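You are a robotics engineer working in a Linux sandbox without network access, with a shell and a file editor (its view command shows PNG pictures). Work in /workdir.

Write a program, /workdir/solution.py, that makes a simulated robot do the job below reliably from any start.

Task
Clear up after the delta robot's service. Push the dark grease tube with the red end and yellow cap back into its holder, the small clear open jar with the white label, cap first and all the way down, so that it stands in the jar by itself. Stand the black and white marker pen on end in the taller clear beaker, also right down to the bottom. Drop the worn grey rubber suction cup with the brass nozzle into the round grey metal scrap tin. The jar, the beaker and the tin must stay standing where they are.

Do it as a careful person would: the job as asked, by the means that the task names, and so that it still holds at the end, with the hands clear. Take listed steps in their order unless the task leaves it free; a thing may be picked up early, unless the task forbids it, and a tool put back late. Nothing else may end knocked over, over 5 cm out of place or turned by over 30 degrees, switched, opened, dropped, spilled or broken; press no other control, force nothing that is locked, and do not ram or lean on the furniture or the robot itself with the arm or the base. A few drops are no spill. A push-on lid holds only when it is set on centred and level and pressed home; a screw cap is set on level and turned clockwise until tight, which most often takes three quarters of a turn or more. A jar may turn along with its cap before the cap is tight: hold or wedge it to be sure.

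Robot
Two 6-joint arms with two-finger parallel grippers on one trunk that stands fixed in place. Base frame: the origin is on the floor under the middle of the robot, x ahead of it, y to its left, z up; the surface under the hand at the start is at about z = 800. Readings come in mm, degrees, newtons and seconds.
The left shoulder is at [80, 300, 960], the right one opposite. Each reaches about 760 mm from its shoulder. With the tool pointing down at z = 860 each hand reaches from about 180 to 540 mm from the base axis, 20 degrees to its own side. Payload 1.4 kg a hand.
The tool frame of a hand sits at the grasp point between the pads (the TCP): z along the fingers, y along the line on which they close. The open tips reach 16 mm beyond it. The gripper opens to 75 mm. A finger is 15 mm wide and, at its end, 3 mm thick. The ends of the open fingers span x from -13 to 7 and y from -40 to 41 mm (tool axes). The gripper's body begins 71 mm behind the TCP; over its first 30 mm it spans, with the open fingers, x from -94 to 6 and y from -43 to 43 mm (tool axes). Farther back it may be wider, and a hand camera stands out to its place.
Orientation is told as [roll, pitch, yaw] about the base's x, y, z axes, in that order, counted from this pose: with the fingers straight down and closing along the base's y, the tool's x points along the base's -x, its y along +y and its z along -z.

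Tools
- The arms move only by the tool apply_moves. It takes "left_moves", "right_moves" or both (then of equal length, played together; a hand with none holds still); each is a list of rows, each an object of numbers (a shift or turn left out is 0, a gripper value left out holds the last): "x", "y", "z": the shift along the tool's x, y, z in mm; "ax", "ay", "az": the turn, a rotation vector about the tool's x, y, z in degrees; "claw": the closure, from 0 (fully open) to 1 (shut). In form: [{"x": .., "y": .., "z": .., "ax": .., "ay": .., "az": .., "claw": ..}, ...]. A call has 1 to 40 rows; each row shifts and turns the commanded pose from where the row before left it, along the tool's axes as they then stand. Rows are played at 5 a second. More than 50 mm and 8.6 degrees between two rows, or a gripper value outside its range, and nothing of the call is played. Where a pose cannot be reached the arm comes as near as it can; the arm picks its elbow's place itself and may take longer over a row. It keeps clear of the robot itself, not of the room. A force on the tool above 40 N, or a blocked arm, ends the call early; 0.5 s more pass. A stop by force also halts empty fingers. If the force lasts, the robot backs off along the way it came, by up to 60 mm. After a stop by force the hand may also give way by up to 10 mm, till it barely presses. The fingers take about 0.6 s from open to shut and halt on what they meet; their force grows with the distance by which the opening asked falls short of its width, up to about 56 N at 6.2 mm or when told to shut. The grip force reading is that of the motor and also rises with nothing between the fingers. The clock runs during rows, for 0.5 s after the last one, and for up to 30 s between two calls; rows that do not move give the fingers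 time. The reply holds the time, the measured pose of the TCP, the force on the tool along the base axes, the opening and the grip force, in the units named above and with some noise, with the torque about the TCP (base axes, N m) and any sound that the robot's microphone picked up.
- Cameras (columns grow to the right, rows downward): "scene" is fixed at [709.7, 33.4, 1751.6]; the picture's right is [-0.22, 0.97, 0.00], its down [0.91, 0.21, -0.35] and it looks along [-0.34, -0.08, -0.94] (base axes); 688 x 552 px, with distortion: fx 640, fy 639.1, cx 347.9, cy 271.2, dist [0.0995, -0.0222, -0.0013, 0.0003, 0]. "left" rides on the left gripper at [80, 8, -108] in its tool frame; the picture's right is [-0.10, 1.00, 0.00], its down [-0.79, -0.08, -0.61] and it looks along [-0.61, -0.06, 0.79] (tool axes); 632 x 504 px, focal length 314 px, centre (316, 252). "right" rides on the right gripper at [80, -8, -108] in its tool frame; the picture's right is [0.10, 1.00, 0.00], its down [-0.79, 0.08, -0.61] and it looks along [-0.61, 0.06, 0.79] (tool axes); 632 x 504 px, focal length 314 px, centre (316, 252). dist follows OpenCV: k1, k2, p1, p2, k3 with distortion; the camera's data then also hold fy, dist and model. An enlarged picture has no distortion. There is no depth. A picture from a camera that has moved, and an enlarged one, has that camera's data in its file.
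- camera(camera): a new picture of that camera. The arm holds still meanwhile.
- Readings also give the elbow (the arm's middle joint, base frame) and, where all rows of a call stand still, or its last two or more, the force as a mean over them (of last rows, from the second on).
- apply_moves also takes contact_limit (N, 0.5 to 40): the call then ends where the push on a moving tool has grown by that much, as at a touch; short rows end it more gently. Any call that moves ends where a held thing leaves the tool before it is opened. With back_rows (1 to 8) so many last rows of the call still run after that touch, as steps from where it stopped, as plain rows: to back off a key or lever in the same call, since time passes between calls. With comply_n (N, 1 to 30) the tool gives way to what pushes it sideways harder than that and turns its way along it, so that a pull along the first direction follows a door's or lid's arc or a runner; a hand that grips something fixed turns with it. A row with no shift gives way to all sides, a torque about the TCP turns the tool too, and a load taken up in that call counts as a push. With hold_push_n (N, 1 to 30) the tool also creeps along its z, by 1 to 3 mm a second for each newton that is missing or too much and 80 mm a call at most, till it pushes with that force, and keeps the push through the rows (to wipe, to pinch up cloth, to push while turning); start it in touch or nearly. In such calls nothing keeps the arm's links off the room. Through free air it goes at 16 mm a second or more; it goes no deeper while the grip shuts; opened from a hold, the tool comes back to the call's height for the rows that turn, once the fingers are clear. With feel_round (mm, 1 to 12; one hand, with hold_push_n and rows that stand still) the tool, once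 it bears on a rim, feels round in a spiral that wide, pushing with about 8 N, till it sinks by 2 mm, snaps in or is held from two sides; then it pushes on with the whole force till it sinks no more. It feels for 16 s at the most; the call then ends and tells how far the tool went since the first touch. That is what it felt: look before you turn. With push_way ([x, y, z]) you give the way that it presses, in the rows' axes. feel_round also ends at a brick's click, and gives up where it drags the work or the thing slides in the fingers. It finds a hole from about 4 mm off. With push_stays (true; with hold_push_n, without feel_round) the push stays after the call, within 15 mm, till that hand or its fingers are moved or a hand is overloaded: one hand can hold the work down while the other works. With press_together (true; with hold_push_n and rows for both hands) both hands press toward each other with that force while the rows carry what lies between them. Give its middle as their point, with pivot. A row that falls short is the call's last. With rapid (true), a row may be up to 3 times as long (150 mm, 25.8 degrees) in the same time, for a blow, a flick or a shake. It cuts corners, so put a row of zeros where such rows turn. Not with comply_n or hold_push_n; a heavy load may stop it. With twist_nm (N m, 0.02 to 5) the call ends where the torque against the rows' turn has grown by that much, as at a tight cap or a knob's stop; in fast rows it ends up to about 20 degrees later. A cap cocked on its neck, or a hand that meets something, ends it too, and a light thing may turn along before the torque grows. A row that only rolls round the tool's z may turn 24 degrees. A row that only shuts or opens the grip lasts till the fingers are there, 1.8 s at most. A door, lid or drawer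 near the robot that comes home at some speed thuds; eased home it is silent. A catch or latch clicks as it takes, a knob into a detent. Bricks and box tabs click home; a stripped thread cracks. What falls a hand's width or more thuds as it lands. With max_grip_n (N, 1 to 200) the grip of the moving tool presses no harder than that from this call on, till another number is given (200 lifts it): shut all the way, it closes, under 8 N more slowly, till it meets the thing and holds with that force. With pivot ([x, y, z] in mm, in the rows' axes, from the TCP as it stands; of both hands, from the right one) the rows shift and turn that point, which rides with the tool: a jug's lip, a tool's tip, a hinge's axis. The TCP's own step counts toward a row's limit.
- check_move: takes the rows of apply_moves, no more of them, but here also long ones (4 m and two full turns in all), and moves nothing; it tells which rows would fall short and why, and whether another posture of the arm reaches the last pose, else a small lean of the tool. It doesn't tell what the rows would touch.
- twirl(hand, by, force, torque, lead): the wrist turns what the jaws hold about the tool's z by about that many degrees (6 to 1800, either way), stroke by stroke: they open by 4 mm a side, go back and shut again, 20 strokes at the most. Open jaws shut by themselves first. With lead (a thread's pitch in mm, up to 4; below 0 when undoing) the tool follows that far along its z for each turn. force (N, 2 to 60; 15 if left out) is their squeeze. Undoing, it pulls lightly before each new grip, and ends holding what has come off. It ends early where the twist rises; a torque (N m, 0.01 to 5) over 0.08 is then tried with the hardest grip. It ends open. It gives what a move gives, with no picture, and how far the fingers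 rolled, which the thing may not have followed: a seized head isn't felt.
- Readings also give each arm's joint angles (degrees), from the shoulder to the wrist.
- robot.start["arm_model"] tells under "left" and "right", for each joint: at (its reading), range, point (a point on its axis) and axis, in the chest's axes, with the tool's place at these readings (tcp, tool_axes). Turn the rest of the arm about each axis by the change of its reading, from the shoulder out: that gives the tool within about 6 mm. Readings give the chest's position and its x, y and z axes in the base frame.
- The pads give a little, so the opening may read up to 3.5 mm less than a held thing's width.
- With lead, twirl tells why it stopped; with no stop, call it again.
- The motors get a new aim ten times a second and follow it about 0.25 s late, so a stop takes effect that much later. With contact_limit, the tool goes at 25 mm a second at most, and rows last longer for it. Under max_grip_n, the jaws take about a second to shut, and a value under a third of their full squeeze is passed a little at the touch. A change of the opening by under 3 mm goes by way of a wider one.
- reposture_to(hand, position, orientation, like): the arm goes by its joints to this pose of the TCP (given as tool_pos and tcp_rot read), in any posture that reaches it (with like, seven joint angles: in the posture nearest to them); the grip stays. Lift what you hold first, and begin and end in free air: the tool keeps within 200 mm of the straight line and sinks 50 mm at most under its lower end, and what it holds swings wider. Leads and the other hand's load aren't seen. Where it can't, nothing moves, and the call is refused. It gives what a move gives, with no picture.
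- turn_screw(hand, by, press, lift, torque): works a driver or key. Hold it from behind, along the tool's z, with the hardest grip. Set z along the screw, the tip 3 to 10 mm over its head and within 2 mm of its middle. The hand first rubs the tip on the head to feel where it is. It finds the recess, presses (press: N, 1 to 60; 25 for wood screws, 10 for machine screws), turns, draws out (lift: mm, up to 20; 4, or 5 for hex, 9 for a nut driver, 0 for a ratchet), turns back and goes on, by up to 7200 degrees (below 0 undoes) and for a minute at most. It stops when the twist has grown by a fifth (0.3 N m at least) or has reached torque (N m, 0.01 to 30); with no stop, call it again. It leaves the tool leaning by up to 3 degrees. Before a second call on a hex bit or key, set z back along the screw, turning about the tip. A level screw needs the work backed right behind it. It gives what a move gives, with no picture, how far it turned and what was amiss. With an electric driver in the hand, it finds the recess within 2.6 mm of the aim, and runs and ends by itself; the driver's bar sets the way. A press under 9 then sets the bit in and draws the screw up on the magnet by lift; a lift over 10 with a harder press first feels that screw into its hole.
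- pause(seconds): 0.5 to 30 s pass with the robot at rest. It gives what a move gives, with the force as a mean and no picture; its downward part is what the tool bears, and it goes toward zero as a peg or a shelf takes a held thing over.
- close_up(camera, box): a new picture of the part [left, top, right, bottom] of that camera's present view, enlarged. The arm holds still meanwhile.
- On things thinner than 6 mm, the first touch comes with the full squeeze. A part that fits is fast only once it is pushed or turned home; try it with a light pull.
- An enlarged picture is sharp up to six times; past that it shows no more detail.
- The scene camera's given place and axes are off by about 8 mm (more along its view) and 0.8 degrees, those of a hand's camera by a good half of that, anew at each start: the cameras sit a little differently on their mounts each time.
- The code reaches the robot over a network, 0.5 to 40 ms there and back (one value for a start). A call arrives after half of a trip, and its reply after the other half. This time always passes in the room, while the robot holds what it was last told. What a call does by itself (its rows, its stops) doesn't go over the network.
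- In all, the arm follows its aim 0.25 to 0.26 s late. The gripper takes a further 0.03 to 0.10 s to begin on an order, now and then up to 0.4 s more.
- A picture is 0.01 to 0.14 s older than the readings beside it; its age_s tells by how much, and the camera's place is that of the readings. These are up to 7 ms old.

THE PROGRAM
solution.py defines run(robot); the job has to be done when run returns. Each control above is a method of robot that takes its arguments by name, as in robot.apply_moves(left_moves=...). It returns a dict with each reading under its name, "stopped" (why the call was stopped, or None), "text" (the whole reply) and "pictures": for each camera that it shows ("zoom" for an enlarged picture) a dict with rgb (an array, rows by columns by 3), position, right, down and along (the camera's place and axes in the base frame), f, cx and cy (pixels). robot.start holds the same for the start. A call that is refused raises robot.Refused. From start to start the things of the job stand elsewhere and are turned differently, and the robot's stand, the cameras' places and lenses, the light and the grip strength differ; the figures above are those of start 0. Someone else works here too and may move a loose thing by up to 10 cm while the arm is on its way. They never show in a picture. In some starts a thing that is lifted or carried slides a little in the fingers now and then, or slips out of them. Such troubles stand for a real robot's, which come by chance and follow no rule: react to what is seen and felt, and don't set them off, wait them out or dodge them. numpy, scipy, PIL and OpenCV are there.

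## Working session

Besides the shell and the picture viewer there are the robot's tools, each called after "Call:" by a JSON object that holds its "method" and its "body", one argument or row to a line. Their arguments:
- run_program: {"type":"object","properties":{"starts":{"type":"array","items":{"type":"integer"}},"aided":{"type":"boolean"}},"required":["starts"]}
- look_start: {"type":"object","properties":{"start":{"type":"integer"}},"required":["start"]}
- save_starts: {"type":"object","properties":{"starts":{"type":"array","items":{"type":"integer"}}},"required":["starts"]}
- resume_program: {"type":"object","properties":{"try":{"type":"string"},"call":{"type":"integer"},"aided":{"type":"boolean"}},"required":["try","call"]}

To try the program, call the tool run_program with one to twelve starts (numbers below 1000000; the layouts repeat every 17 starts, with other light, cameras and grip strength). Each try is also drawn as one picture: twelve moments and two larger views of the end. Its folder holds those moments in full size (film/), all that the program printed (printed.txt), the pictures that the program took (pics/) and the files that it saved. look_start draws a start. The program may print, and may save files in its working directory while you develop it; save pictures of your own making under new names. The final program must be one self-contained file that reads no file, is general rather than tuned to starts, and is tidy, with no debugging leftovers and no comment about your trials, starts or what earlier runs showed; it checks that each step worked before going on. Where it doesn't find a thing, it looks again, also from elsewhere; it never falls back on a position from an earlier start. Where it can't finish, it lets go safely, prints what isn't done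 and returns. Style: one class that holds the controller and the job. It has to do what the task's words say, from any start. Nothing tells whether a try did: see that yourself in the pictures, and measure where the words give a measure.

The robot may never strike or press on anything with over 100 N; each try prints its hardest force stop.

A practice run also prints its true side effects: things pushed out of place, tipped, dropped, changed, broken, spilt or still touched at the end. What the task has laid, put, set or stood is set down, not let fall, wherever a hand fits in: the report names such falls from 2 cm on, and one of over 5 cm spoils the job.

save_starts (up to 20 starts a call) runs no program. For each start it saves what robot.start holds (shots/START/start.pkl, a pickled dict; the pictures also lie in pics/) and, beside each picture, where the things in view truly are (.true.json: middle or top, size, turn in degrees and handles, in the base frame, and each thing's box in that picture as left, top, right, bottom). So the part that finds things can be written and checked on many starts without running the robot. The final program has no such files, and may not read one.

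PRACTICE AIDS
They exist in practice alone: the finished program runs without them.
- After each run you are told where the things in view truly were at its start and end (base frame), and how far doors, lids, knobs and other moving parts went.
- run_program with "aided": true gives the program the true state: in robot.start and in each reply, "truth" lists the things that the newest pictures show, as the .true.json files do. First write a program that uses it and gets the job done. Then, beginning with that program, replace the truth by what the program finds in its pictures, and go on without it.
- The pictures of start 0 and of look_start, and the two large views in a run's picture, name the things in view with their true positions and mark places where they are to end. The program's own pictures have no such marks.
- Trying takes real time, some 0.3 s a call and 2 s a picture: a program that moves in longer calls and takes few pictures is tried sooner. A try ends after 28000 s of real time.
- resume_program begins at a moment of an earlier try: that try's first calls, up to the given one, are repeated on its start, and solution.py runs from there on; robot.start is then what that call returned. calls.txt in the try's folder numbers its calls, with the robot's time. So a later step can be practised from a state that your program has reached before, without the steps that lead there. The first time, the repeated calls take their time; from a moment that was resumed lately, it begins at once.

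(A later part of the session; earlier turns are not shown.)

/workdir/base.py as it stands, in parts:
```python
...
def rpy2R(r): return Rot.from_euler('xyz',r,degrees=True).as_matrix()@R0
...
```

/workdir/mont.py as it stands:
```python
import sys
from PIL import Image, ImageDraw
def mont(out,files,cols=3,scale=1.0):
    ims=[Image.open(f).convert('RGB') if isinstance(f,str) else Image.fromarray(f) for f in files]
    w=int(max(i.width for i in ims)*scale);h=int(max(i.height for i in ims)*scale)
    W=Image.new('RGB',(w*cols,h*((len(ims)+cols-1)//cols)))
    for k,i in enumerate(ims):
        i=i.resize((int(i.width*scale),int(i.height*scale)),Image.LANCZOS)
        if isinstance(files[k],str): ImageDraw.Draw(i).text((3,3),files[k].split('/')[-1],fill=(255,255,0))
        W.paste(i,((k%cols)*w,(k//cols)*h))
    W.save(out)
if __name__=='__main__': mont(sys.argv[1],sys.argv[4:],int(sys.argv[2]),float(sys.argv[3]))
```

View /workdir/tmp/a.png

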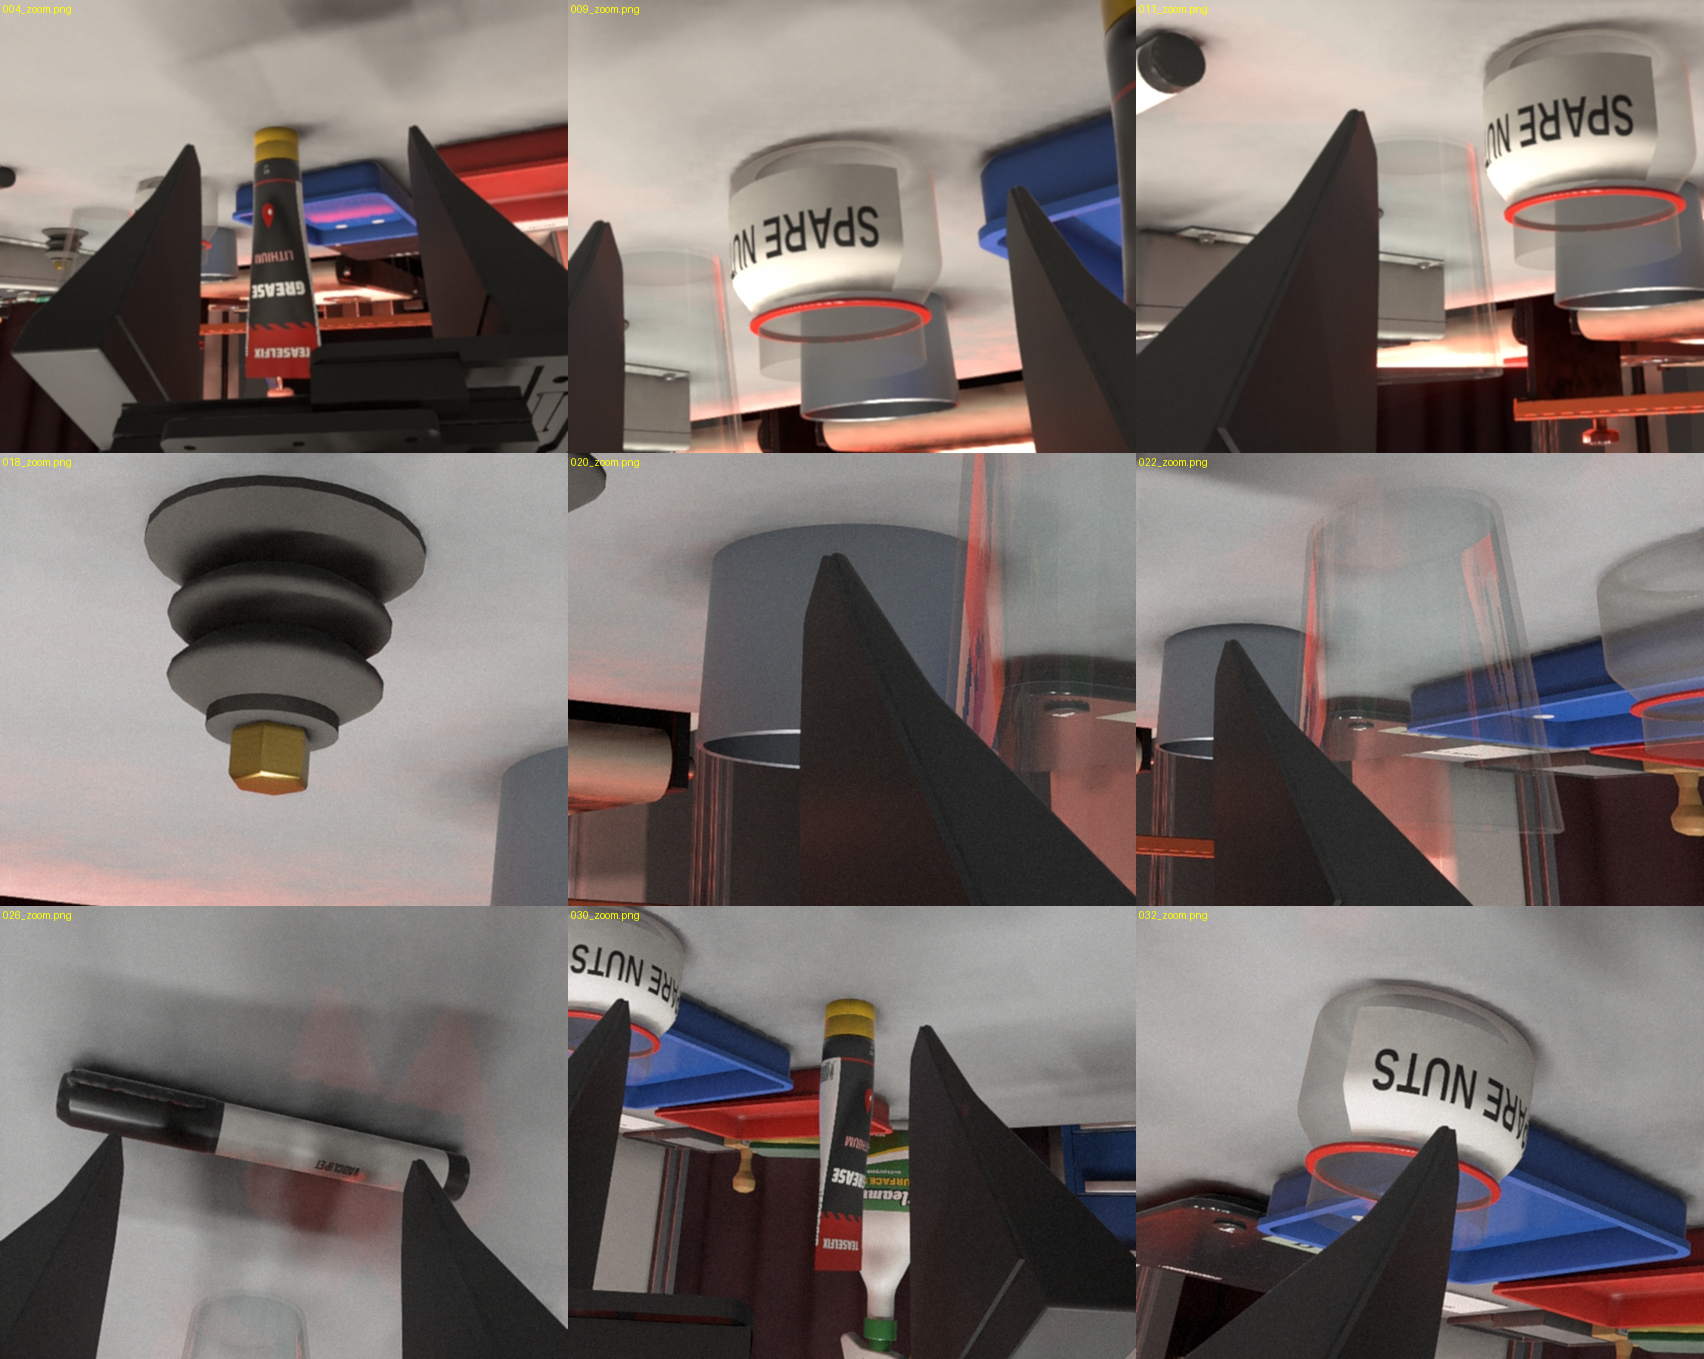

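View /workdir/tmp/b.png

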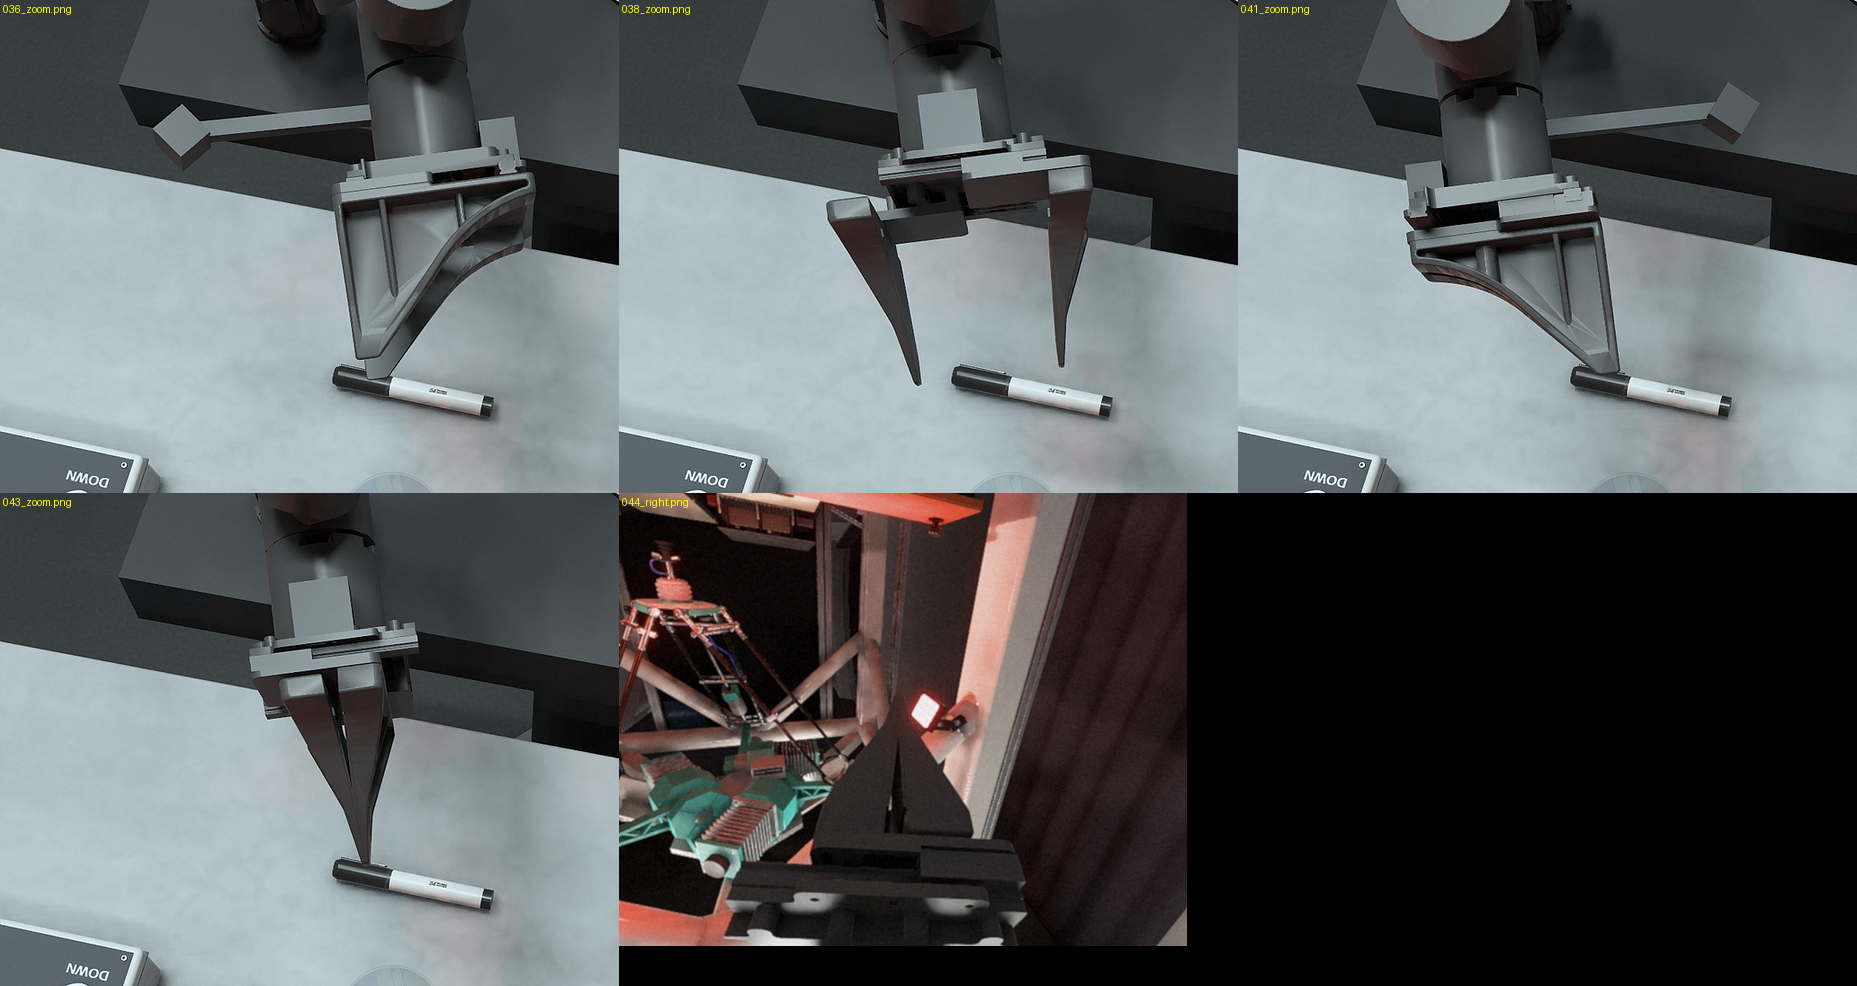

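Call:
{"method": "save_starts", "body": {
  "starts": [17,18,19,20,21,22,23,24,25,26,27,28,29,30,31,32,33,34,35,36]
}}

```text
shots/17: start.pkl, pics/000_scene.true.json, pics/000_right.true.json, pics/000_left.true.json
shots/18: start.pkl, pics/000_scene.true.json, pics/000_right.true.json, pics/000_left.true.json
shots/19: start.pkl, pics/000_scene.true.json, pics/000_right.true.json, pics/000_left.true.json
shots/20: start.pkl, pics/000_scene.true.json, pics/000_right.true.json, pics/000_left.true.json
shots/21: start.pkl, pics/000_scene.true.json, pics/000_right.true.json, pics/000_left.true.json
shots/22: start.pkl, pics/000_scene.true.json, pics/000_right.true.json, pics/000_left.true.json
shots/23: start.pkl, pics/000_scene.true.json, pics/000_right.true.json, pics/000_left.true.json
shots/24: start.pkl, pics/000_scene.true.json, pics/000_right.true.json, pics/000_left.true.json
shots/25: start.pkl, pics/000_scene.true.json, pics/000_right.true.json, pics/000_left.true.json
shots/26: start.pkl, pics/000_scene.true.json, pics/000_right.true.json, pics/000_left.true.json
shots/27: start.pkl, pics/000_scene.true.json, pics/000_right.true.json, pics/000_left.true.json
shots/28: start.pkl, pics/000_scene.true.json, pics/000_right.true.json, pics/000_left.true.json
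shots/29: start.pkl, pics/000_scene.true.json, pics/000_right.true.json, pics/000_left.true.json
shots/30: start.pkl, pics/000_scene.true.json, pics/000_right.true.json, pics/000_left.true.json
shots/31: start.pkl, pics/000_scene.true.json, pics/000_right.true.json, pics/000_left.true.json
shots/32: start.pkl, pics/000_scene.true.json, pics/000_right.true.json, pics/000_left.true.json
shots/33: start.pkl, pics/000_scene.true.json, pics/000_right.true.json, pics/000_left.true.json
shots/34: start.pkl, pics/000_scene.true.json, pics/000_right.true.json, pics/000_left.true.json
shots/35: start.pkl, pics/000_scene.true.json, pics/000_right.true.json, pics/000_left.true.json
shots/36: start.pkl, pics/000_scene.true.json, pics/000_right.true.json, pics/000_left.true.json
```

```bash
cd /workdir; python3 -c "
import pickle,numpy as np,json
from base import *
for s in range(0,37):
    st=pickle.load(open(f'shots/{s}/start.pkl','rb'))
    o=f'{s:2d} '
    for c in ['scene','left','right']:
        p=st['pictures'][c]
        o+=f\"{p['rgb'].shape[1::-1]} f{p['f']:.0f} {'D%.2f'%p['dist'][0] if 'dist' in p else '-'} \"
        if c=='scene': o+=str(p['position'].round())
        else:
            R=rpy2R(st[c+'_tcp_rot']); o+=str((R.T@(p['position']-st[c+'_tool_pos'])).round())+str((100*R.T@p['along']).round())
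    print(o)
"; python3 mont.py tmp/a.png 6 0.5 shots/{1,2,3,4,5,6,7,8,9,10,11,12}/pics/000_left.png shots/{1,2,3,4,5,6,7,8,9,10,11,12}/pics/000_right.png
```

```text
 0 (688, 552) f640 D0.10 [ 710.   33. 1752.](632, 504) f314 - [  80.    7. -108.][-61.  -6.  79.](632, 504) f314 - [  80.   -8. -108.][-61.   6.  79.]
 1 (688, 552) f535 D0.10 [ 279.  -61. 1816.](632, 504) f314 - [  80.    8. -108.][-61.  -6.  79.](632, 504) f314 - [  79.   -8. -108.][-61.   6.  79.]
 2 (688, 552) f739 D0.10 [  51.  154. 2066.](632, 504) f314 - [  80.    8. -107.][-61.  -6.  79.](632, 504) f314 - [  81.   -8. -108.][-61.   6.  79.]
 3 (688, 552) f528 D0.10 [ 641. -129. 1781.](632, 504) f314 - [  80.    8. -108.][-61.  -6.  79.](632, 504) f314 - [  80.   -7. -108.][-61.   6.  79.]
 4 (688, 552) f739 D0.10 [  29.   81. 2082.](632, 504) f314 - [  80.    8. -108.][-61.  -6.  79.](632, 504) f314 - [  80.   -8. -108.][-61.   6.  79.]
 5 (688, 552) f611 D0.10 [ 601.   48. 1826.](632, 504) f314 - [  80.    8. -108.][-61.  -6.  79.](632, 504) f314 - [  81.   -7. -108.][-61.   6.  79.]
 6 (688, 552) f490 D0.10 [ 290.   44. 1795.](632, 504) f314 - [  80.    8. -107.][-61.  -6.  79.](632, 504) f314 - [  79.   -8. -108.][-61.   6.  79.]
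 7 (688, 552) f658 D0.10 [ 560.  168. 1776.](632, 504) f314 - [  80.    8. -108.][-61.  -6.  79.](632, 504) f314 - [  79.   -8. -108.][-61.   6.  79.]
 8 (688, 552) f739 D0.10 [  -7. -111. 2067.](632, 504) f314 - [  79.    8. -108.][-61.  -6.  79.](632, 504) f314 - [  79.   -9. -108.][-61.   6.  79.]
 9 (688, 552) f502 D0.10 [ 286.   49. 1790.](632, 504) f314 - [  80.    8. -107.][-61.  -6.  79.](632, 504) f314 - [  79.   -9. -108.][-61.   6.  79.]
10 (688, 552) f739 D0.10 [  44.  123. 2094.](632, 504) f314 - [  80.    8. -107.][-61.  -6.  79.](632, 504) f314 - [  80.   -7. -108.][-61.   6.  79.]
11 (688, 552) f610 D0.10 [ 233. -103. 1786.](632, 504) f314 - [  80.    7. -108.][-61.  -6.  79.](632, 504) f314 - [  80.   -8. -108.][-61.   6.  79.]
12 (688, 552) f703 D0.10 [ 712.  108. 1772.](632, 504) f314 - [  80.    8. -108.][-61.  -6.  79.](632, 504) f314 - [  77.   -7. -104.][-61.   6.  79.]
13 (688, 552) f561 D0.10 [ 194.   20. 1746.](632, 504) f314 - [  80.    8. -107.][-61.  -6.  79.](632, 504) f314 - [  80.   -7. -108.][-61.   6.  79.]
14 (688, 552) f693 D0.10 [ 217.  -63. 1766.](632, 504) f314 - [  80.    8. -108.][-61.  -6.  79.](632, 504) f314 - [  79.   -7. -108.][-61.   6.  79.]
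15 (688, 552) f535 D0.10 [ 740.  -75. 1785.](632, 504) f314 - [  80.    8. -108.][-61.  -6.  79.](632, 504) f314 - [  80.   -7. -108.][-61.   6.  79.]
16 (688, 552) f609 D0.10 [ 587.    9. 1822.](632, 504) f314 - [  79.    8. -107.][-61.  -6.  79.](632, 504) f314 - [  80.   -9. -108.][-61.   6.  79.]
17 (688, 552) f698 D0.10 [ 578.   25. 1788.](632, 504) f314 - [  80.    8. -107.][-61.  -6.  79.](632, 504) f314 - [  80.   -7. -108.][-61.   6.  79.]
18 (688, 552) f606 D0.10 [ 725.   75. 1799.](632, 504) f314 - [  80.    7. -107.][-61.  -6.  79.](632, 504) f314 - [  80.   -9. -108.][-61.   6.  79.]
19 (688, 552) f739 D0.10 [ 237.  -36. 2126.](632, 504) f314 - [  79.    8. -108.][-61.  -6.  79.](632, 504) f314 - [  79.   -8. -108.][-61.   6.  79.]
20 (688, 552) f739 D0.10 [  27.   -4. 2080.](632, 504) f314 - [  80.    8. -107.][-61.  -6.  79.](632, 504) f314 - [  80.   -7. -108.][-61.   6.  79.]
21 (688, 552) f630 D0.10 [ 702.   54. 1757.](632, 504) f314 - [  78.    8. -105.][-61.  -6.  79.](632, 504) f314 - [  81.   -7. -108.][-61.   6.  79.]
22 (688, 552) f502 D0.10 [ 765. -141. 1773.](632, 504) f314 - [  80.    9. -108.][-61.  -6.  79.](632, 504) f314 - [  80.   -7. -108.][-61.   6.  79.]
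23 (688, 552) f687 D0.10 [ 732.  114. 1754.](632, 504) f314 - [  79.    8. -106.][-61.  -6.  79.](632, 504) f314 - [  80.   -8. -108.][-61.   6.  79.]
24 (688, 552) f721 D0.10 [ 159.  -64. 1762.](632, 504) f314 - [  80.    8. -107.][-61.  -6.  79.](632, 504) f314 - [  80.   -7. -108.][-61.   6.  79.]
25 (688, 552) f652 D0.10 [ 266. -102. 1781.](632, 504) f314 - [  80.    8. -108.][-61.  -6.  79.](632, 504) f314 - [  80.   -7. -108.][-61.   6.  79.]
26 (688, 552) f652 D0.10 [ 214.  -42. 1772.](632, 504) f314 - [  80.    8. -108.][-61.  -6.  79.](632, 504) f314 - [  79.   -7. -108.][-61.   6.  79.]
27 (688, 552) f607 D0.10 [ 712.   34. 1796.](632, 504) f314 - [  80.    8. -108.][-61.  -6.  79.](632, 504) f314 - [  79.   -7. -108.][-61.   6.  79.]
28 (688, 552) f609 D0.10 [ 341.   15. 1811.](632, 504) f314 - [  79.    7. -107.][-61.  -6.  79.](632, 504) f314 - [  79.   -9. -108.][-61.   6.  79.]
29 (688, 552) f527 D0.10 [ 760.  -98. 1755.](632, 504) f314 - [  80.    7. -107.][-61.  -6.  79.](632, 504) f314 - [  80.   -9. -108.][-61.   6.  79.]
30 (688, 552) f676 D0.10 [ 465.  -69. 1803.](632, 504) f314 - [  80.    8. -107.][-61.  -6.  79.](632, 504) f314 - [  79.   -9. -108.][-61.   6.  79.]
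31 (688, 552) f708 D0.10 [ 144.  -72. 1744.](632, 504) f314 - [  80.    8. -108.][-61.  -6.  79.](632, 504) f314 - [  79.   -8. -108.][-61.   6.  79.]
32 (688, 552) f534 D0.10 [ 731.  -77. 1787.](632, 504) f314 - [  80.    7. -107.][-61.  -6.  79.](632, 504) f314 - [  83.   -9. -106.][-61.   6.  79.]
33 (688, 552) f611 D0.10 [ 289.  -54. 1809.](632, 504) f314 - [  80.    8. -107.][-61.  -6.  79.](632, 504) f314 - [  79.   -8. -108.][-61.   6.  79.]
34 (688, 552) f549 D0.10 [ 289.   14. 1785.](632, 504) f314 - [  80.    8. -107.][-61.  -6.  79.](632, 504) f314 - [  79.   -7. -108.][-61.   6.  79.]
35 (688, 552) f614 D0.10 [ 586.  162. 1820.](632, 504) f314 - [  80.    7. -107.][-61.  -6.  79.](632, 504) f314 - [  80.   -9. -108.][-61.   6.  79.]
36 (688, 552) f670 D0.10 [ 243. -108. 1761.](632, 504) f314 - [  80.    7. -108.][-61.  -6.  79.](632, 504) f314 - [  79.   -9. -108.][-61.   6.  79.]
```

View /workdir/tmp/a.png

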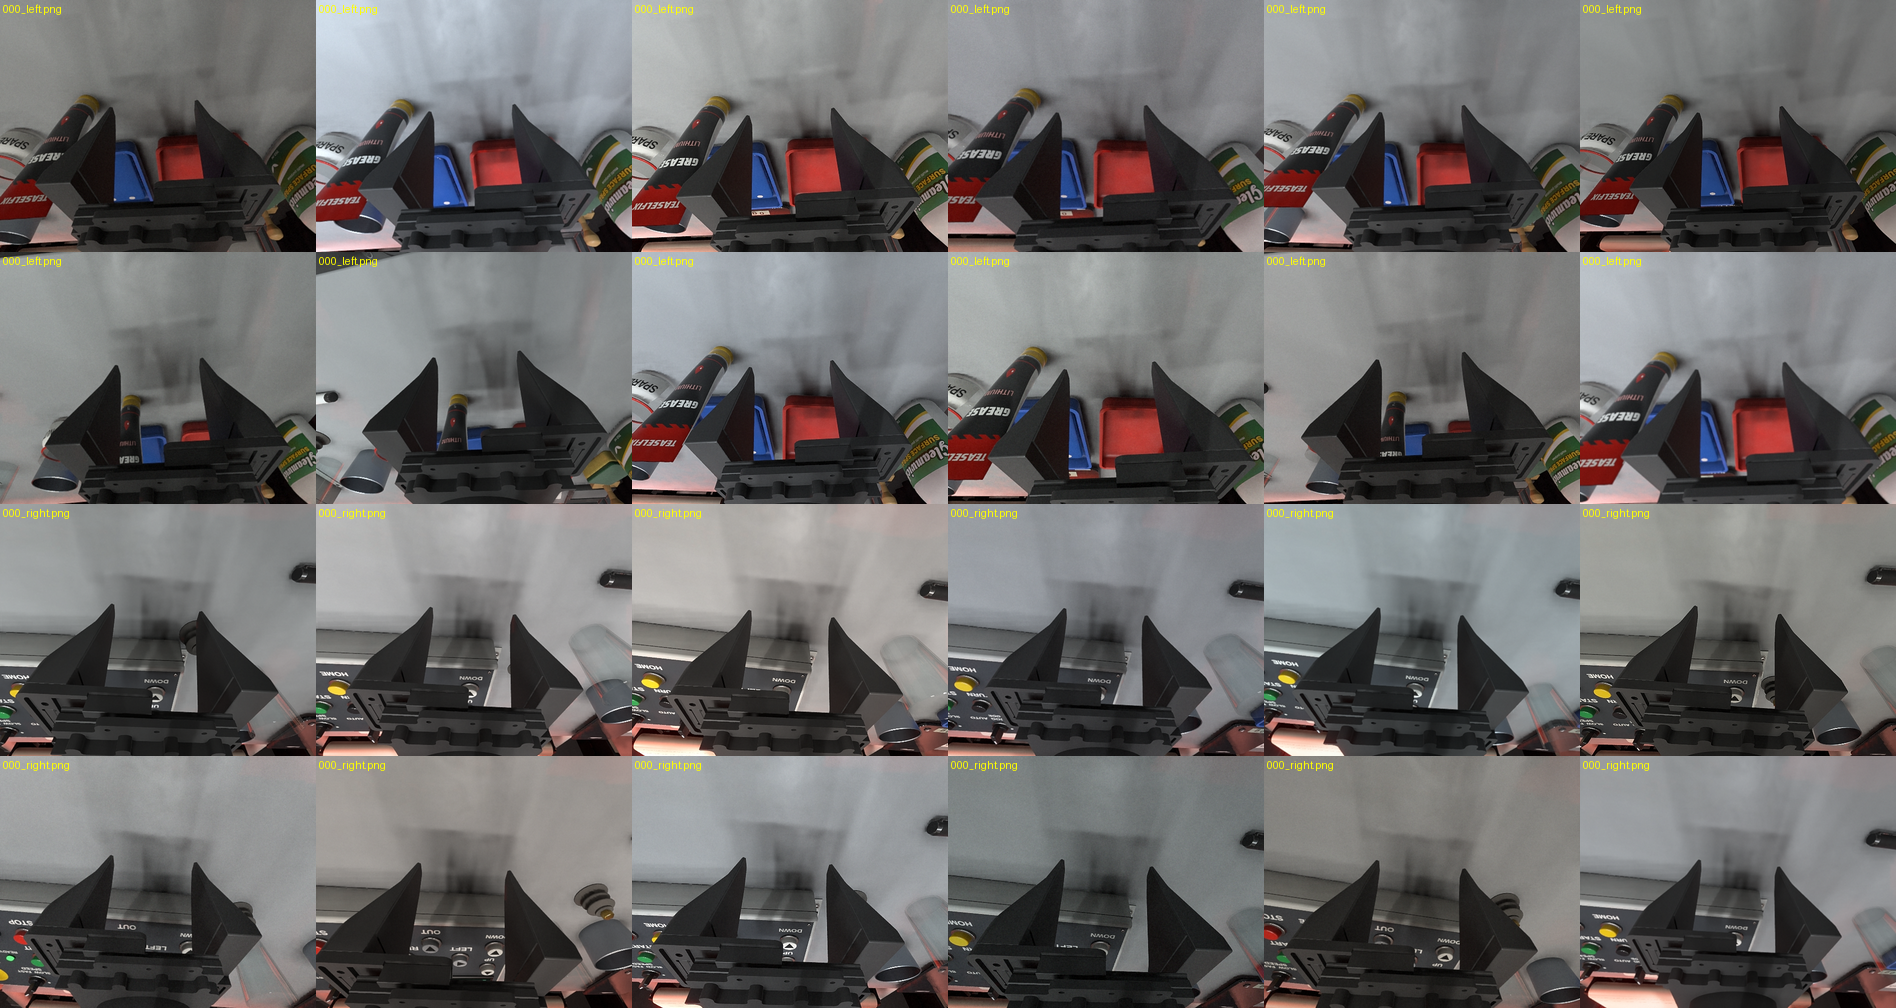

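```bash
cd /workdir; cat > vis.py <<'E'
from functools import lru_cache
from types import SimpleNamespace as Record

import cv2
import numpy as np
from scipy.spatial.transform import Rotation

TABLE = 800.0
UP = np.array([0.0, 0.0, 1.0])

# Solids round their own z: (z, half width, half thickness, paint from here on).
SHAPES = {
    "tube": [(0, 14, 14, "yellow"), (18, 14, 14, "print"), (19, 15.5, 15.5, "print"), (60, 17.5, 13, "print"),
             (100, 21, 7.5, "print"), (125, 23, 4, "red"), (150, 24, 1, "red")],
    "pen": [(0, 7.5, 7.5, "black"), (3, 9, 9, "black"), (49, 9, 9, "white"), (49.1, 8.4, 8.4, "white"),
            (127, 8.4, 8.4, "black"), (135, 8, 8, "black")],
    "cup": [(0, 26, 26, "grey"), (1.5, 26, 26, "grey"), (9, 14, 14, "grey"), (16, 19, 19, "grey"), (22, 14, 14, "grey"),
            (28, 18.5, 18.5, "grey"), (34, 11, 11, "grey"), (37, 11, 11, "yellow"), (37.1, 6.2, 6.2, "yellow"), (46, 6.2, 6.2, "yellow")],
    "tin": [(0, 45, 45, "grey"), (60, 45, 45, "grey")],
    "beaker": [(0, 31, 31, "glass"), (100, 38, 38, "glass")],
    "jar": [(0, 33, 33, "glass"), (8, 36, 36, "glass"), (42, 36, 36, "glass"), (54, 27.5, 27.5, "glass"), (68, 27.5, 27.5, "glass")],
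}
JAR_RING = [28.5, 54.0]
# What an edge is looked for in: darkness, redness, yellowness, a step of either sign, a red line.
DARK, RED, YELLOW, EITHER, LINE = range(5)
MIX = np.array([[-1 / 3, -1 / 3, -1 / 3], [1, -1, 0], [0.3, 0.7, -1]], np.float32)
FAINT = {"beaker": 0.25}


def unit(v):
    return v / (np.linalg.norm(v, axis=-1, keepdims=True) + 1e-12)


def frame(turn=np.eye(3), place=(0, 0, 0)):
    pose = np.eye(4)
    pose[:3, :3], pose[:3, 3] = turn, place
    return pose


def rot(axis, degrees):
    return cv2.Rodrigues(np.radians(degrees) * np.eye(3)["xyz".index(axis)])[0]


def twist(v):
    """The pose of a shift (mm) and a rotation vector (degrees)."""
    return frame(cv2.Rodrigues(np.radians(v[3:6]))[0], v[:3])


def untwist(pose):
    return np.r_[pose[:3, 3], Rotation.from_matrix(pose[:3, :3]).as_rotvec(degrees=True)]


def inv(pose):
    return frame(pose[:3, :3].T, -pose[:3, :3].T @ pose[:3, 3])


def apply(pose, points):
    return np.asarray(points, float) @ pose[:3, :3].T + pose[:3, 3]


def profile(name):
    return np.array([row[:3] for row in SHAPES[name]], float).T


def middle(name):
    return np.array([0, 0, SHAPES[name][-1][0] / 2])


def extent(name):
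    z, wide, _ = profile(name)
    return np.hypot(z - z[-1] / 2, wide).max()


def circle(z, wide, thick, count):
    """Points on an ellipse round z and their tangents."""
    a = np.arange(count) * 2 * np.pi / count
    return (np.c_[wide * np.cos(a), thick * np.sin(a), np.full(count, z)],
            unit(np.c_[-wide * np.sin(a), thick * np.cos(a), np.zeros(count)]))


def paint_seen(name, eye, points):
    """The row of SHAPES that the rays from eye through the points meet first, or -1."""
    z, wide, thick = profile(name)
    rays = unit(points - eye)
    reach = extent(name)
    steps = ((middle(name) - eye) * rays).sum(1)[:, None] + np.arange(-reach, reach, 0.8)
    x, y, h = (eye[i] + rays[:, i, None] * steps for i in range(3))
    inside = (h >= 0) & (h <= z[-1]) & ((x / np.interp(h, z, wide)) ** 2 + (y / np.interp(h, z, thick)) ** 2 <= 1)
    first = h[np.arange(len(h)), inside.argmax(1)]
    return np.where(inside.any(1), np.searchsorted(z, first, "right") - 1, -1)


def edge_kind(a, b):
    """How the edge between two paints shows: its kind and +1 or -1 for the side that has more of it."""
    for paint, kind in (("yellow", YELLOW), ("red", RED), ("black", DARK), ("grey", DARK), ("glass", DARK), ("print", EITHER)):
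        if a != b and paint in (a, b) and {a, b} != {"red", "print"}:
            return kind, 1 if a == paint else -1
    return (EITHER, 1) if {a, b} == {"white", None} else (-1, 0)


@lru_cache(4096)
def outline(name, eye):
    """The edges of a thing as seen from eye, in its own axes: points, the ways across them, kinds and weights."""
    eye = np.array(eye, float)
    if name == "jar":
        points, tangents = circle(JAR_RING[1], JAR_RING[0], JAR_RING[0], 60)
        return points, unit(np.cross(tangents, points - eye)), np.full(60, LINE), np.full(60, 1 / 60)
    z, wide, thick = profile(name)
    parts = [circle(*row, int(12 + row[1] * 1.2)) for row in zip(z, wide, thick)]
    for i in np.flatnonzero(np.diff(z) > 3):
        low, tangents = circle(z[i], wide[i], thick[i], 180)
        along = circle(z[i + 1], wide[i + 1], thick[i + 1], 180)[0] - low
        count = int(np.ceil((z[i + 1] - z[i]) / 6))
        for share in (np.arange(count) + 0.5) / count:
            points = low + share * along
            facing = (np.cross(tangents, along) * (eye - points)).sum(1) > 0
            limb = facing != np.roll(facing, 1)
            parts.append((points[limb], unit(along[limb])))
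    points, tangents = (np.concatenate(part) for part in zip(*parts))
    across = unit(np.cross(tangents, points - eye))
    paints = [row[3] for row in SHAPES[name]] + [None]
    sides = [paint_seen(name, eye, points + way * across) for way in (0.7, -0.7)]
    kinds, signs = np.array([edge_kind(paints[a], paints[b]) for a, b in zip(*sides)]).T
    if name in ("tin", "beaker"):
        rim = (points[:, 2] == z[-1]) & (kinds < 0)
        kinds[rim], signs[rim] = EITHER, 1
    spots = np.round(unit(points - eye) * np.linalg.norm(eye - middle(name)) / 2.0)
    keep = np.flatnonzero(kinds >= 0)
    keep = keep[np.unique(np.c_[spots, kinds][keep], axis=0, return_index=True)[1]]
    weights = np.bincount(kinds[keep])[kinds[keep]] ** -0.5 * np.where(kinds[keep] == EITHER, 0.7, 1)
    return points[keep], (across * signs[:, None])[keep], kinds[keep], weights / weights.sum()


def pixels(view, points):
    """Where points, given in the camera's axes, lie in its picture."""
    depth = np.maximum(points[..., 2], 1e-3)
    x, y = points[..., 0] / depth, points[..., 1] / depth
    k1, k2, p1, p2, k3 = view.dist
    r = np.minimum(x * x + y * y, 2.0)
    gain = 1 + r * (k1 + r * (k2 + r * k3))
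    x, y = x * gain + 2 * p1 * x * y + p2 * (r + 2 * x * x), y * gain + p1 * (r + 2 * y * y) + 2 * p2 * x * y
    return np.stack([view.f * x + view.cx - 0.5, view.fy * y + view.cy - 0.5], -1)


def cut_out(view, sheet, half, grain):
    """The picture laid on a square sheet (a pose in the camera's axes), grain mm to a pixel, as slopes of each kind."""
    size = int(half / grain)
    ticks = np.arange(-size, size + 1) * grain
    x, y = np.meshgrid(ticks, ticks)
    where = pixels(view, apply(sheet, np.stack([x, y, 0 * x], -1))).astype(np.float32)
    dense = np.linalg.norm(where[size, size + 1] - where[size, size])
    source = cv2.GaussianBlur(view.rgb, (0, 0), 0.45 * dense) if dense > 1.3 else view.rgb
    rgb = cv2.remap(source, where, None, cv2.INTER_CUBIC, borderMode=cv2.BORDER_REPLICATE)
    free = cv2.remap(view.free, where, None, cv2.INTER_NEAREST)
    blur = max(1.0, 1.0 / dense)
    rgb = cv2.GaussianBlur(rgb, (0, 0), blur * 0.8)
    level = cv2.GaussianBlur(rgb.mean(2), (0, 0), 6 * blur) + 0.15
    mixed = rgb @ MIX.T
    dx, dy = (cv2.Sobel(mixed, cv2.CV_32F, *order) * (blur * 0.4) / level[..., None] for order in ((1, 0), (0, 1)))
    width = max(blur * 0.7, 1.0 / grain)
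    red = cv2.GaussianBlur(mixed[..., RED], (0, 0), width)
    bends = [cv2.Sobel(red, cv2.CV_32F, *order) * (width ** 2 * -1.5) / level for order in ((2, 0), (1, 1), (0, 2))]
    return Record(rgb=rgb, free=free, dx=dx, dy=dy, bends=bends, sheet=sheet, grain=grain, size=size, blur=blur)


def on_sheet(patch, points):
    """Where points, given in the camera's axes, lie in a patch."""
    points, eye = apply(inv(patch.sheet), points), inv(patch.sheet)[:3, 3]
    rays = points - eye
    return (eye[:2] - rays[:, :2] * eye[2] / rays[:, 2:]) / patch.grain + patch.size


def drawn(patch, pose, edges):
    """The places and the normals of edges in a patch."""
    spots = on_sheet(patch, apply(pose, edges[0]))
    rays = unit(apply(pose, edges[0]))
    tangents = np.cross(rays, edges[1] @ pose[:3, :3].T)
    along = unit(on_sheet(patch, apply(pose, edges[0]) + tangents) - spots)
    normals = np.c_[along[:, 1], -along[:, 0]]
    outward = on_sheet(patch, apply(pose, edges[0] + edges[1])) - spots
    return spots, normals * np.sign((normals * outward).sum(1))[:, None]


def response(patch, kind, nx, ny, floor, pick=lambda image: image):
    """How strong an edge of this kind and normal is, and how well it fits, from 0 to 1."""
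    if kind == LINE:
        xx, xy, yy = (pick(image) for image in patch.bends)
        strength = xx * nx * nx + 2 * xy * nx * ny + yy * ny * ny
        total = np.abs(xx + yy) + np.abs(xx + yy - strength)
    else:
        dx, dy = (pick(image[..., kind % EITHER]) for image in (patch.dx, patch.dy))
        strength, total = dx * nx + dy * ny, np.hypot(dx, dy)
        strength = np.abs(strength) if kind == EITHER else strength
    return strength, np.clip(strength / (total + 1e-6), 0, 1) ** 4 * total ** 2 / (total ** 2 + floor ** 2)


def slide(patch, pose, edges, reach, floor, maps):
    """The best shift (mm on the sheet) of edges within reach, and its score; maps keeps the responses."""
    spots, normals = drawn(patch, pose, edges)
    ways = np.round(np.arctan2(normals[:, 1], normals[:, 0]) / (np.pi / 8)).astype(int) % 16
    reach = int(reach / patch.grain)
    total, seen = np.zeros((2, 2 * reach + 1, 2 * reach + 1), np.float32)
    for (x, y), way, kind, weight in zip(np.round(spots).astype(int), ways, edges[2], edges[3]):
        if reach <= min(x, y) and max(x, y) <= 2 * patch.size - reach:
            if (kind, way, floor) not in maps:
                fit = response(patch, kind, np.cos(way * np.pi / 8), np.sin(way * np.pi / 8), floor)[1]
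                maps[kind, way, floor] = np.where(patch.free > 0, cv2.dilate(fit, np.ones((2, 2))), 0.25).astype(np.float32)
            total += np.float32(weight) * maps[kind, way, floor][y - reach:y + reach + 1, x - reach:x + reach + 1]
    y, x = np.unravel_index(total.argmax(), total.shape)
    return np.array([x - reach, y - reach, 0]) * patch.grain, float(total[y, x])


def trace(patch, pose, edges, reach, floor):
    """Looks for each edge within reach (mm); gives the planes through the camera that hold what was found."""
    spots, normals = drawn(patch, pose, edges)
    reach = max(reach / patch.grain, 1.5 * patch.blur)
    steps = np.linspace(-reach, reach, 2 * int(reach * 2) + 1)
    where = (spots[:, None] + steps[:, None] * normals[:, None]).astype(np.float32)
    strength, fit = np.zeros((2,) + where.shape[:2])
    for kind in set(edges[2]):
        own = edges[2] == kind
        strength[own], fit[own] = response(patch, kind, normals[own, :1], normals[own, 1:], floor,
                                           lambda image: cv2.remap(image, where[own], None, cv2.INTER_LINEAR))
    free = cv2.remap(patch.free, where, None, cv2.INTER_NEAREST)[:, len(steps) // 2] > 0
    left, centre, right = strength[:, :-2], strength[:, 1:-1], strength[:, 2:]
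    peaks = ((centre >= left) & (centre > right)) * fit[:, 1:-1]
    best = (peaks * np.sqrt(np.abs(centre)) / (1 + (steps[1:-1] / reach) ** 2)).argmax(1)
    left, centre, right, peaks = (a[np.arange(len(best)), best] for a in (left, centre, right, peaks))
    offset = steps[best + 1] + (steps[1] - steps[0]) * np.clip(0.5 * (right - left) / (2 * centre - left - right + 1e-9), -1, 1)
    found = spots + offset[:, None] * normals
    ends = [apply(patch.sheet, np.c_[(p - patch.size) * patch.grain, np.zeros(len(p))])
            for p in (found, found + np.c_[normals[:, 1], -normals[:, 0]])]
    return Record(points=edges[0], planes=unit(np.cross(*ends)), fit=peaks * free, free=free, weights=edges[3], found=found,
                  kinds=edges[2])


def facing_sheet(centre):
    """A sheet through a point in the camera's axes, square to the line of sight."""
    z = unit(centre)
    x = unit(np.cross([0, 1, 0], z))
    return frame(np.c_[x, np.cross(z, x), z], centre)


def make_view(picture):
    rgb = picture["rgb"].astype(np.float32)
    pose = frame(Rotation.from_matrix(np.c_[picture["right"], picture["down"], picture["along"]]).as_matrix(), picture["position"])
    sample = rgb[::4, ::4].reshape(-1, 3)
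    tint = np.log(sample[:, ::2] + 8) - np.log(sample[:, 1:2] + 8)
    plain = sample[(np.abs(tint).max(1) < 0.25) & (sample[:, 1] > np.percentile(sample[:, 1], 55))]
    rgb /= np.median(plain, axis=0) if len(plain) > 50 else rgb.mean()
    free = np.zeros(rgb.shape[:2], np.uint8)
    free[3:-3, 3:-3] = 1
    return Record(rgb=rgb, free=free, given=pose, f=picture["f"], fy=picture.get("fy", picture["f"]), cx=picture["cx"],
                  cy=picture["cy"], dist=picture.get("dist", np.zeros(5)))
E
cat > dev.py <<'E'
from vis import *
import pickle, json
from scipy.optimize import least_squares
np.set_printoptions(precision=2,suppress=True,linewidth=170)
NAMES={'grease tube':'tube','nut jar':'jar','marker pen':'pen','water beaker':'beaker','worn suction cup':'cup','scrap tin':'tin'}
def true_pose(t):
    n=NAMES[t['name']]; c=np.array(t['centre'],float)
    if n=='pen':
        R=rot('z',t['yaw']+180)@rot('y',90); c=c+rot('z',t['yaw'])@[0,1,0]*0
    else: R=rot('z',t['yaw'])
    return frame(R,c-R@middle(n))
def truths(things): return {NAMES[t['name']]:true_pose(t) for t in things if t['name'] in NAMES}
def eye_of(pose): return tuple(np.round(inv(pose)[:3,3]))
def overlay(view,cam,things,scale=1):
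    im=np.clip(view.rgb*150,0,255).astype(np.uint8)
    im[view.free==0]//=2
    im=cv2.resize(im,None,fx=scale,fy=scale,interpolation=cv2.INTER_CUBIC)
    col=[(0,255,0),(255,0,255),(0,0,255),(0,255,255),(0,255,0)]
    for n,P in things.items():
        T=inv(cam)@P
        if apply(T,middle(n))[2]<20: continue
        e=outline(n,eye_of(T))
        for u,k in zip(pixels(view,apply(T,e[0])),e[2]):
            if np.abs(u).max()<3000: cv2.circle(im,tuple(np.round(((u+.5)*scale-.5)*16).astype(int)),20,col[k],-1,cv2.LINE_AA,4)
    return im
E
cat > t1.py <<'E'
from dev import *
import time
from mont import mont
out=[]
for s in [0,1,2,7]:
    st=pickle.load(open(f'shots/{s}/start.pkl','rb')); tr=truths(json.load(open(f'shots/{s}/pics/000_scene.true.json'))['things'])
    v=make_view(st['pictures']['scene']); cam=v.given
    obs=[]
    for n,P in tr.items():
        t=time.time()
        T=inv(cam)@P; e=outline(n,eye_of(T)); t1=time.time()-t
        p=cut_out(v,facing_sheet(apply(T,middle(n))),extent(n)+50,1.5)
        d,sc=slide(p,T,e,40,0.12*FAINT.get(n,1),{})
        T2=frame(place=p.sheet[:3,:3]@d)@T
        o=trace(p,T2,e,3,0.12*FAINT.get(n,1)); obs.append((P,o))
        print(s,n,len(e[0]),d,round(sc,2),round(t1,3),round(time.time()-t,3))
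    def res(x): return np.concatenate([(apply(inv(cam@twist(x))@P,o.points)*o.planes).sum(1)*o.fit for P,o in obs]+[x/[8,8,8,.8,.8,.8]])
    r=least_squares(res,np.zeros(6),loss='soft_l1'); print(r.x,np.std(r.fun))
    im=overlay(v,cam@twist(r.x),tr,3); u=(pixels(v,apply(inv(cam),[530,-20,800]))*3).astype(int)
    out.append(im[max(0,u[1]-450):u[1]+450,max(0,u[0]-480):u[0]+480])
mont('tmp/a.png',out,2,0.9)
E
python3 t1.py
```

```text
0 tube 91 [ 27. -15.   0.] 0.6 0.011 0.049
0 jar 60 [ 28.5 -13.5   0. ] 0.78 0.0 0.012
0 cup 79 [ 30. -12.   0.] 0.92 0.004 0.021
0 tin 98 [ 30. -12.   0.] 0.76 0.002 0.021
0 pen 94 [ 28.5 -13.5   0. ] 0.82 0.004 0.025
0 beaker 100 [ 28.5 -12.    0. ] 0.89 0.003 0.023
[-13.23   2.14  -4.49  -0.69  -0.86   0.49] 0.5845619747314033
1 tube 88 [-6. -9.  0.] 0.65 0.006 0.035
1 jar 60 [-7.5 -9.   0. ] 0.69 0.0 0.012
1 cup 78 [-7.5 -7.5  0. ] 0.82 0.003 0.02
1 tin 116 [-4.5 -9.   0. ] 0.81 0.002 0.021
1 pen 104 [ -7.5 -10.5   0. ] 0.85 0.004 0.017
1 beaker 103 [-7.5 -7.5  0. ] 0.89 0.003 0.023
[18.   -3.68 -2.71 -0.78 -0.59 -0.42] 0.7887016639603172
2 tube 92 [-4.5 12.   0. ] 0.7 0.004 0.025
2 jar 60 [-4.5 13.5  0. ] 0.69 0.0 0.009
2 cup 90 [-6. 12.  0.] 0.89 0.003 0.014
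2 tin 117 [-6. 12.  0.] 0.83 0.002 0.014
2 pen 91 [-6. 12.  0.] 0.85 0.003 0.015
2 beaker 109 [-4.5 13.5  0. ] 0.88 0.002 0.016
[  0.57 -17.25  -4.16  -0.23   0.24  -0.13] 0.8319668846157
7 tube 72 [-1.5  0.   0. ] 0.54 0.005 0.022
7 jar 60 [-1.5 -3.   0. ] 0.79 0.0 0.009
7 cup 79 [-3. -9.  0.] 0.91 0.003 0.014
7 tin 97 [-6.  -4.5  0. ] 0.72 0.002 0.013
7 pen 90 [ 0.  -4.5  0. ] 0.87 0.003 0.014
7 beaker 102 [-4.5 -9.   0. ] 0.87 0.002 0.016
[-0.95 13.05 11.85  0.43  0.05 -1.21] 0.7162685760621624
```

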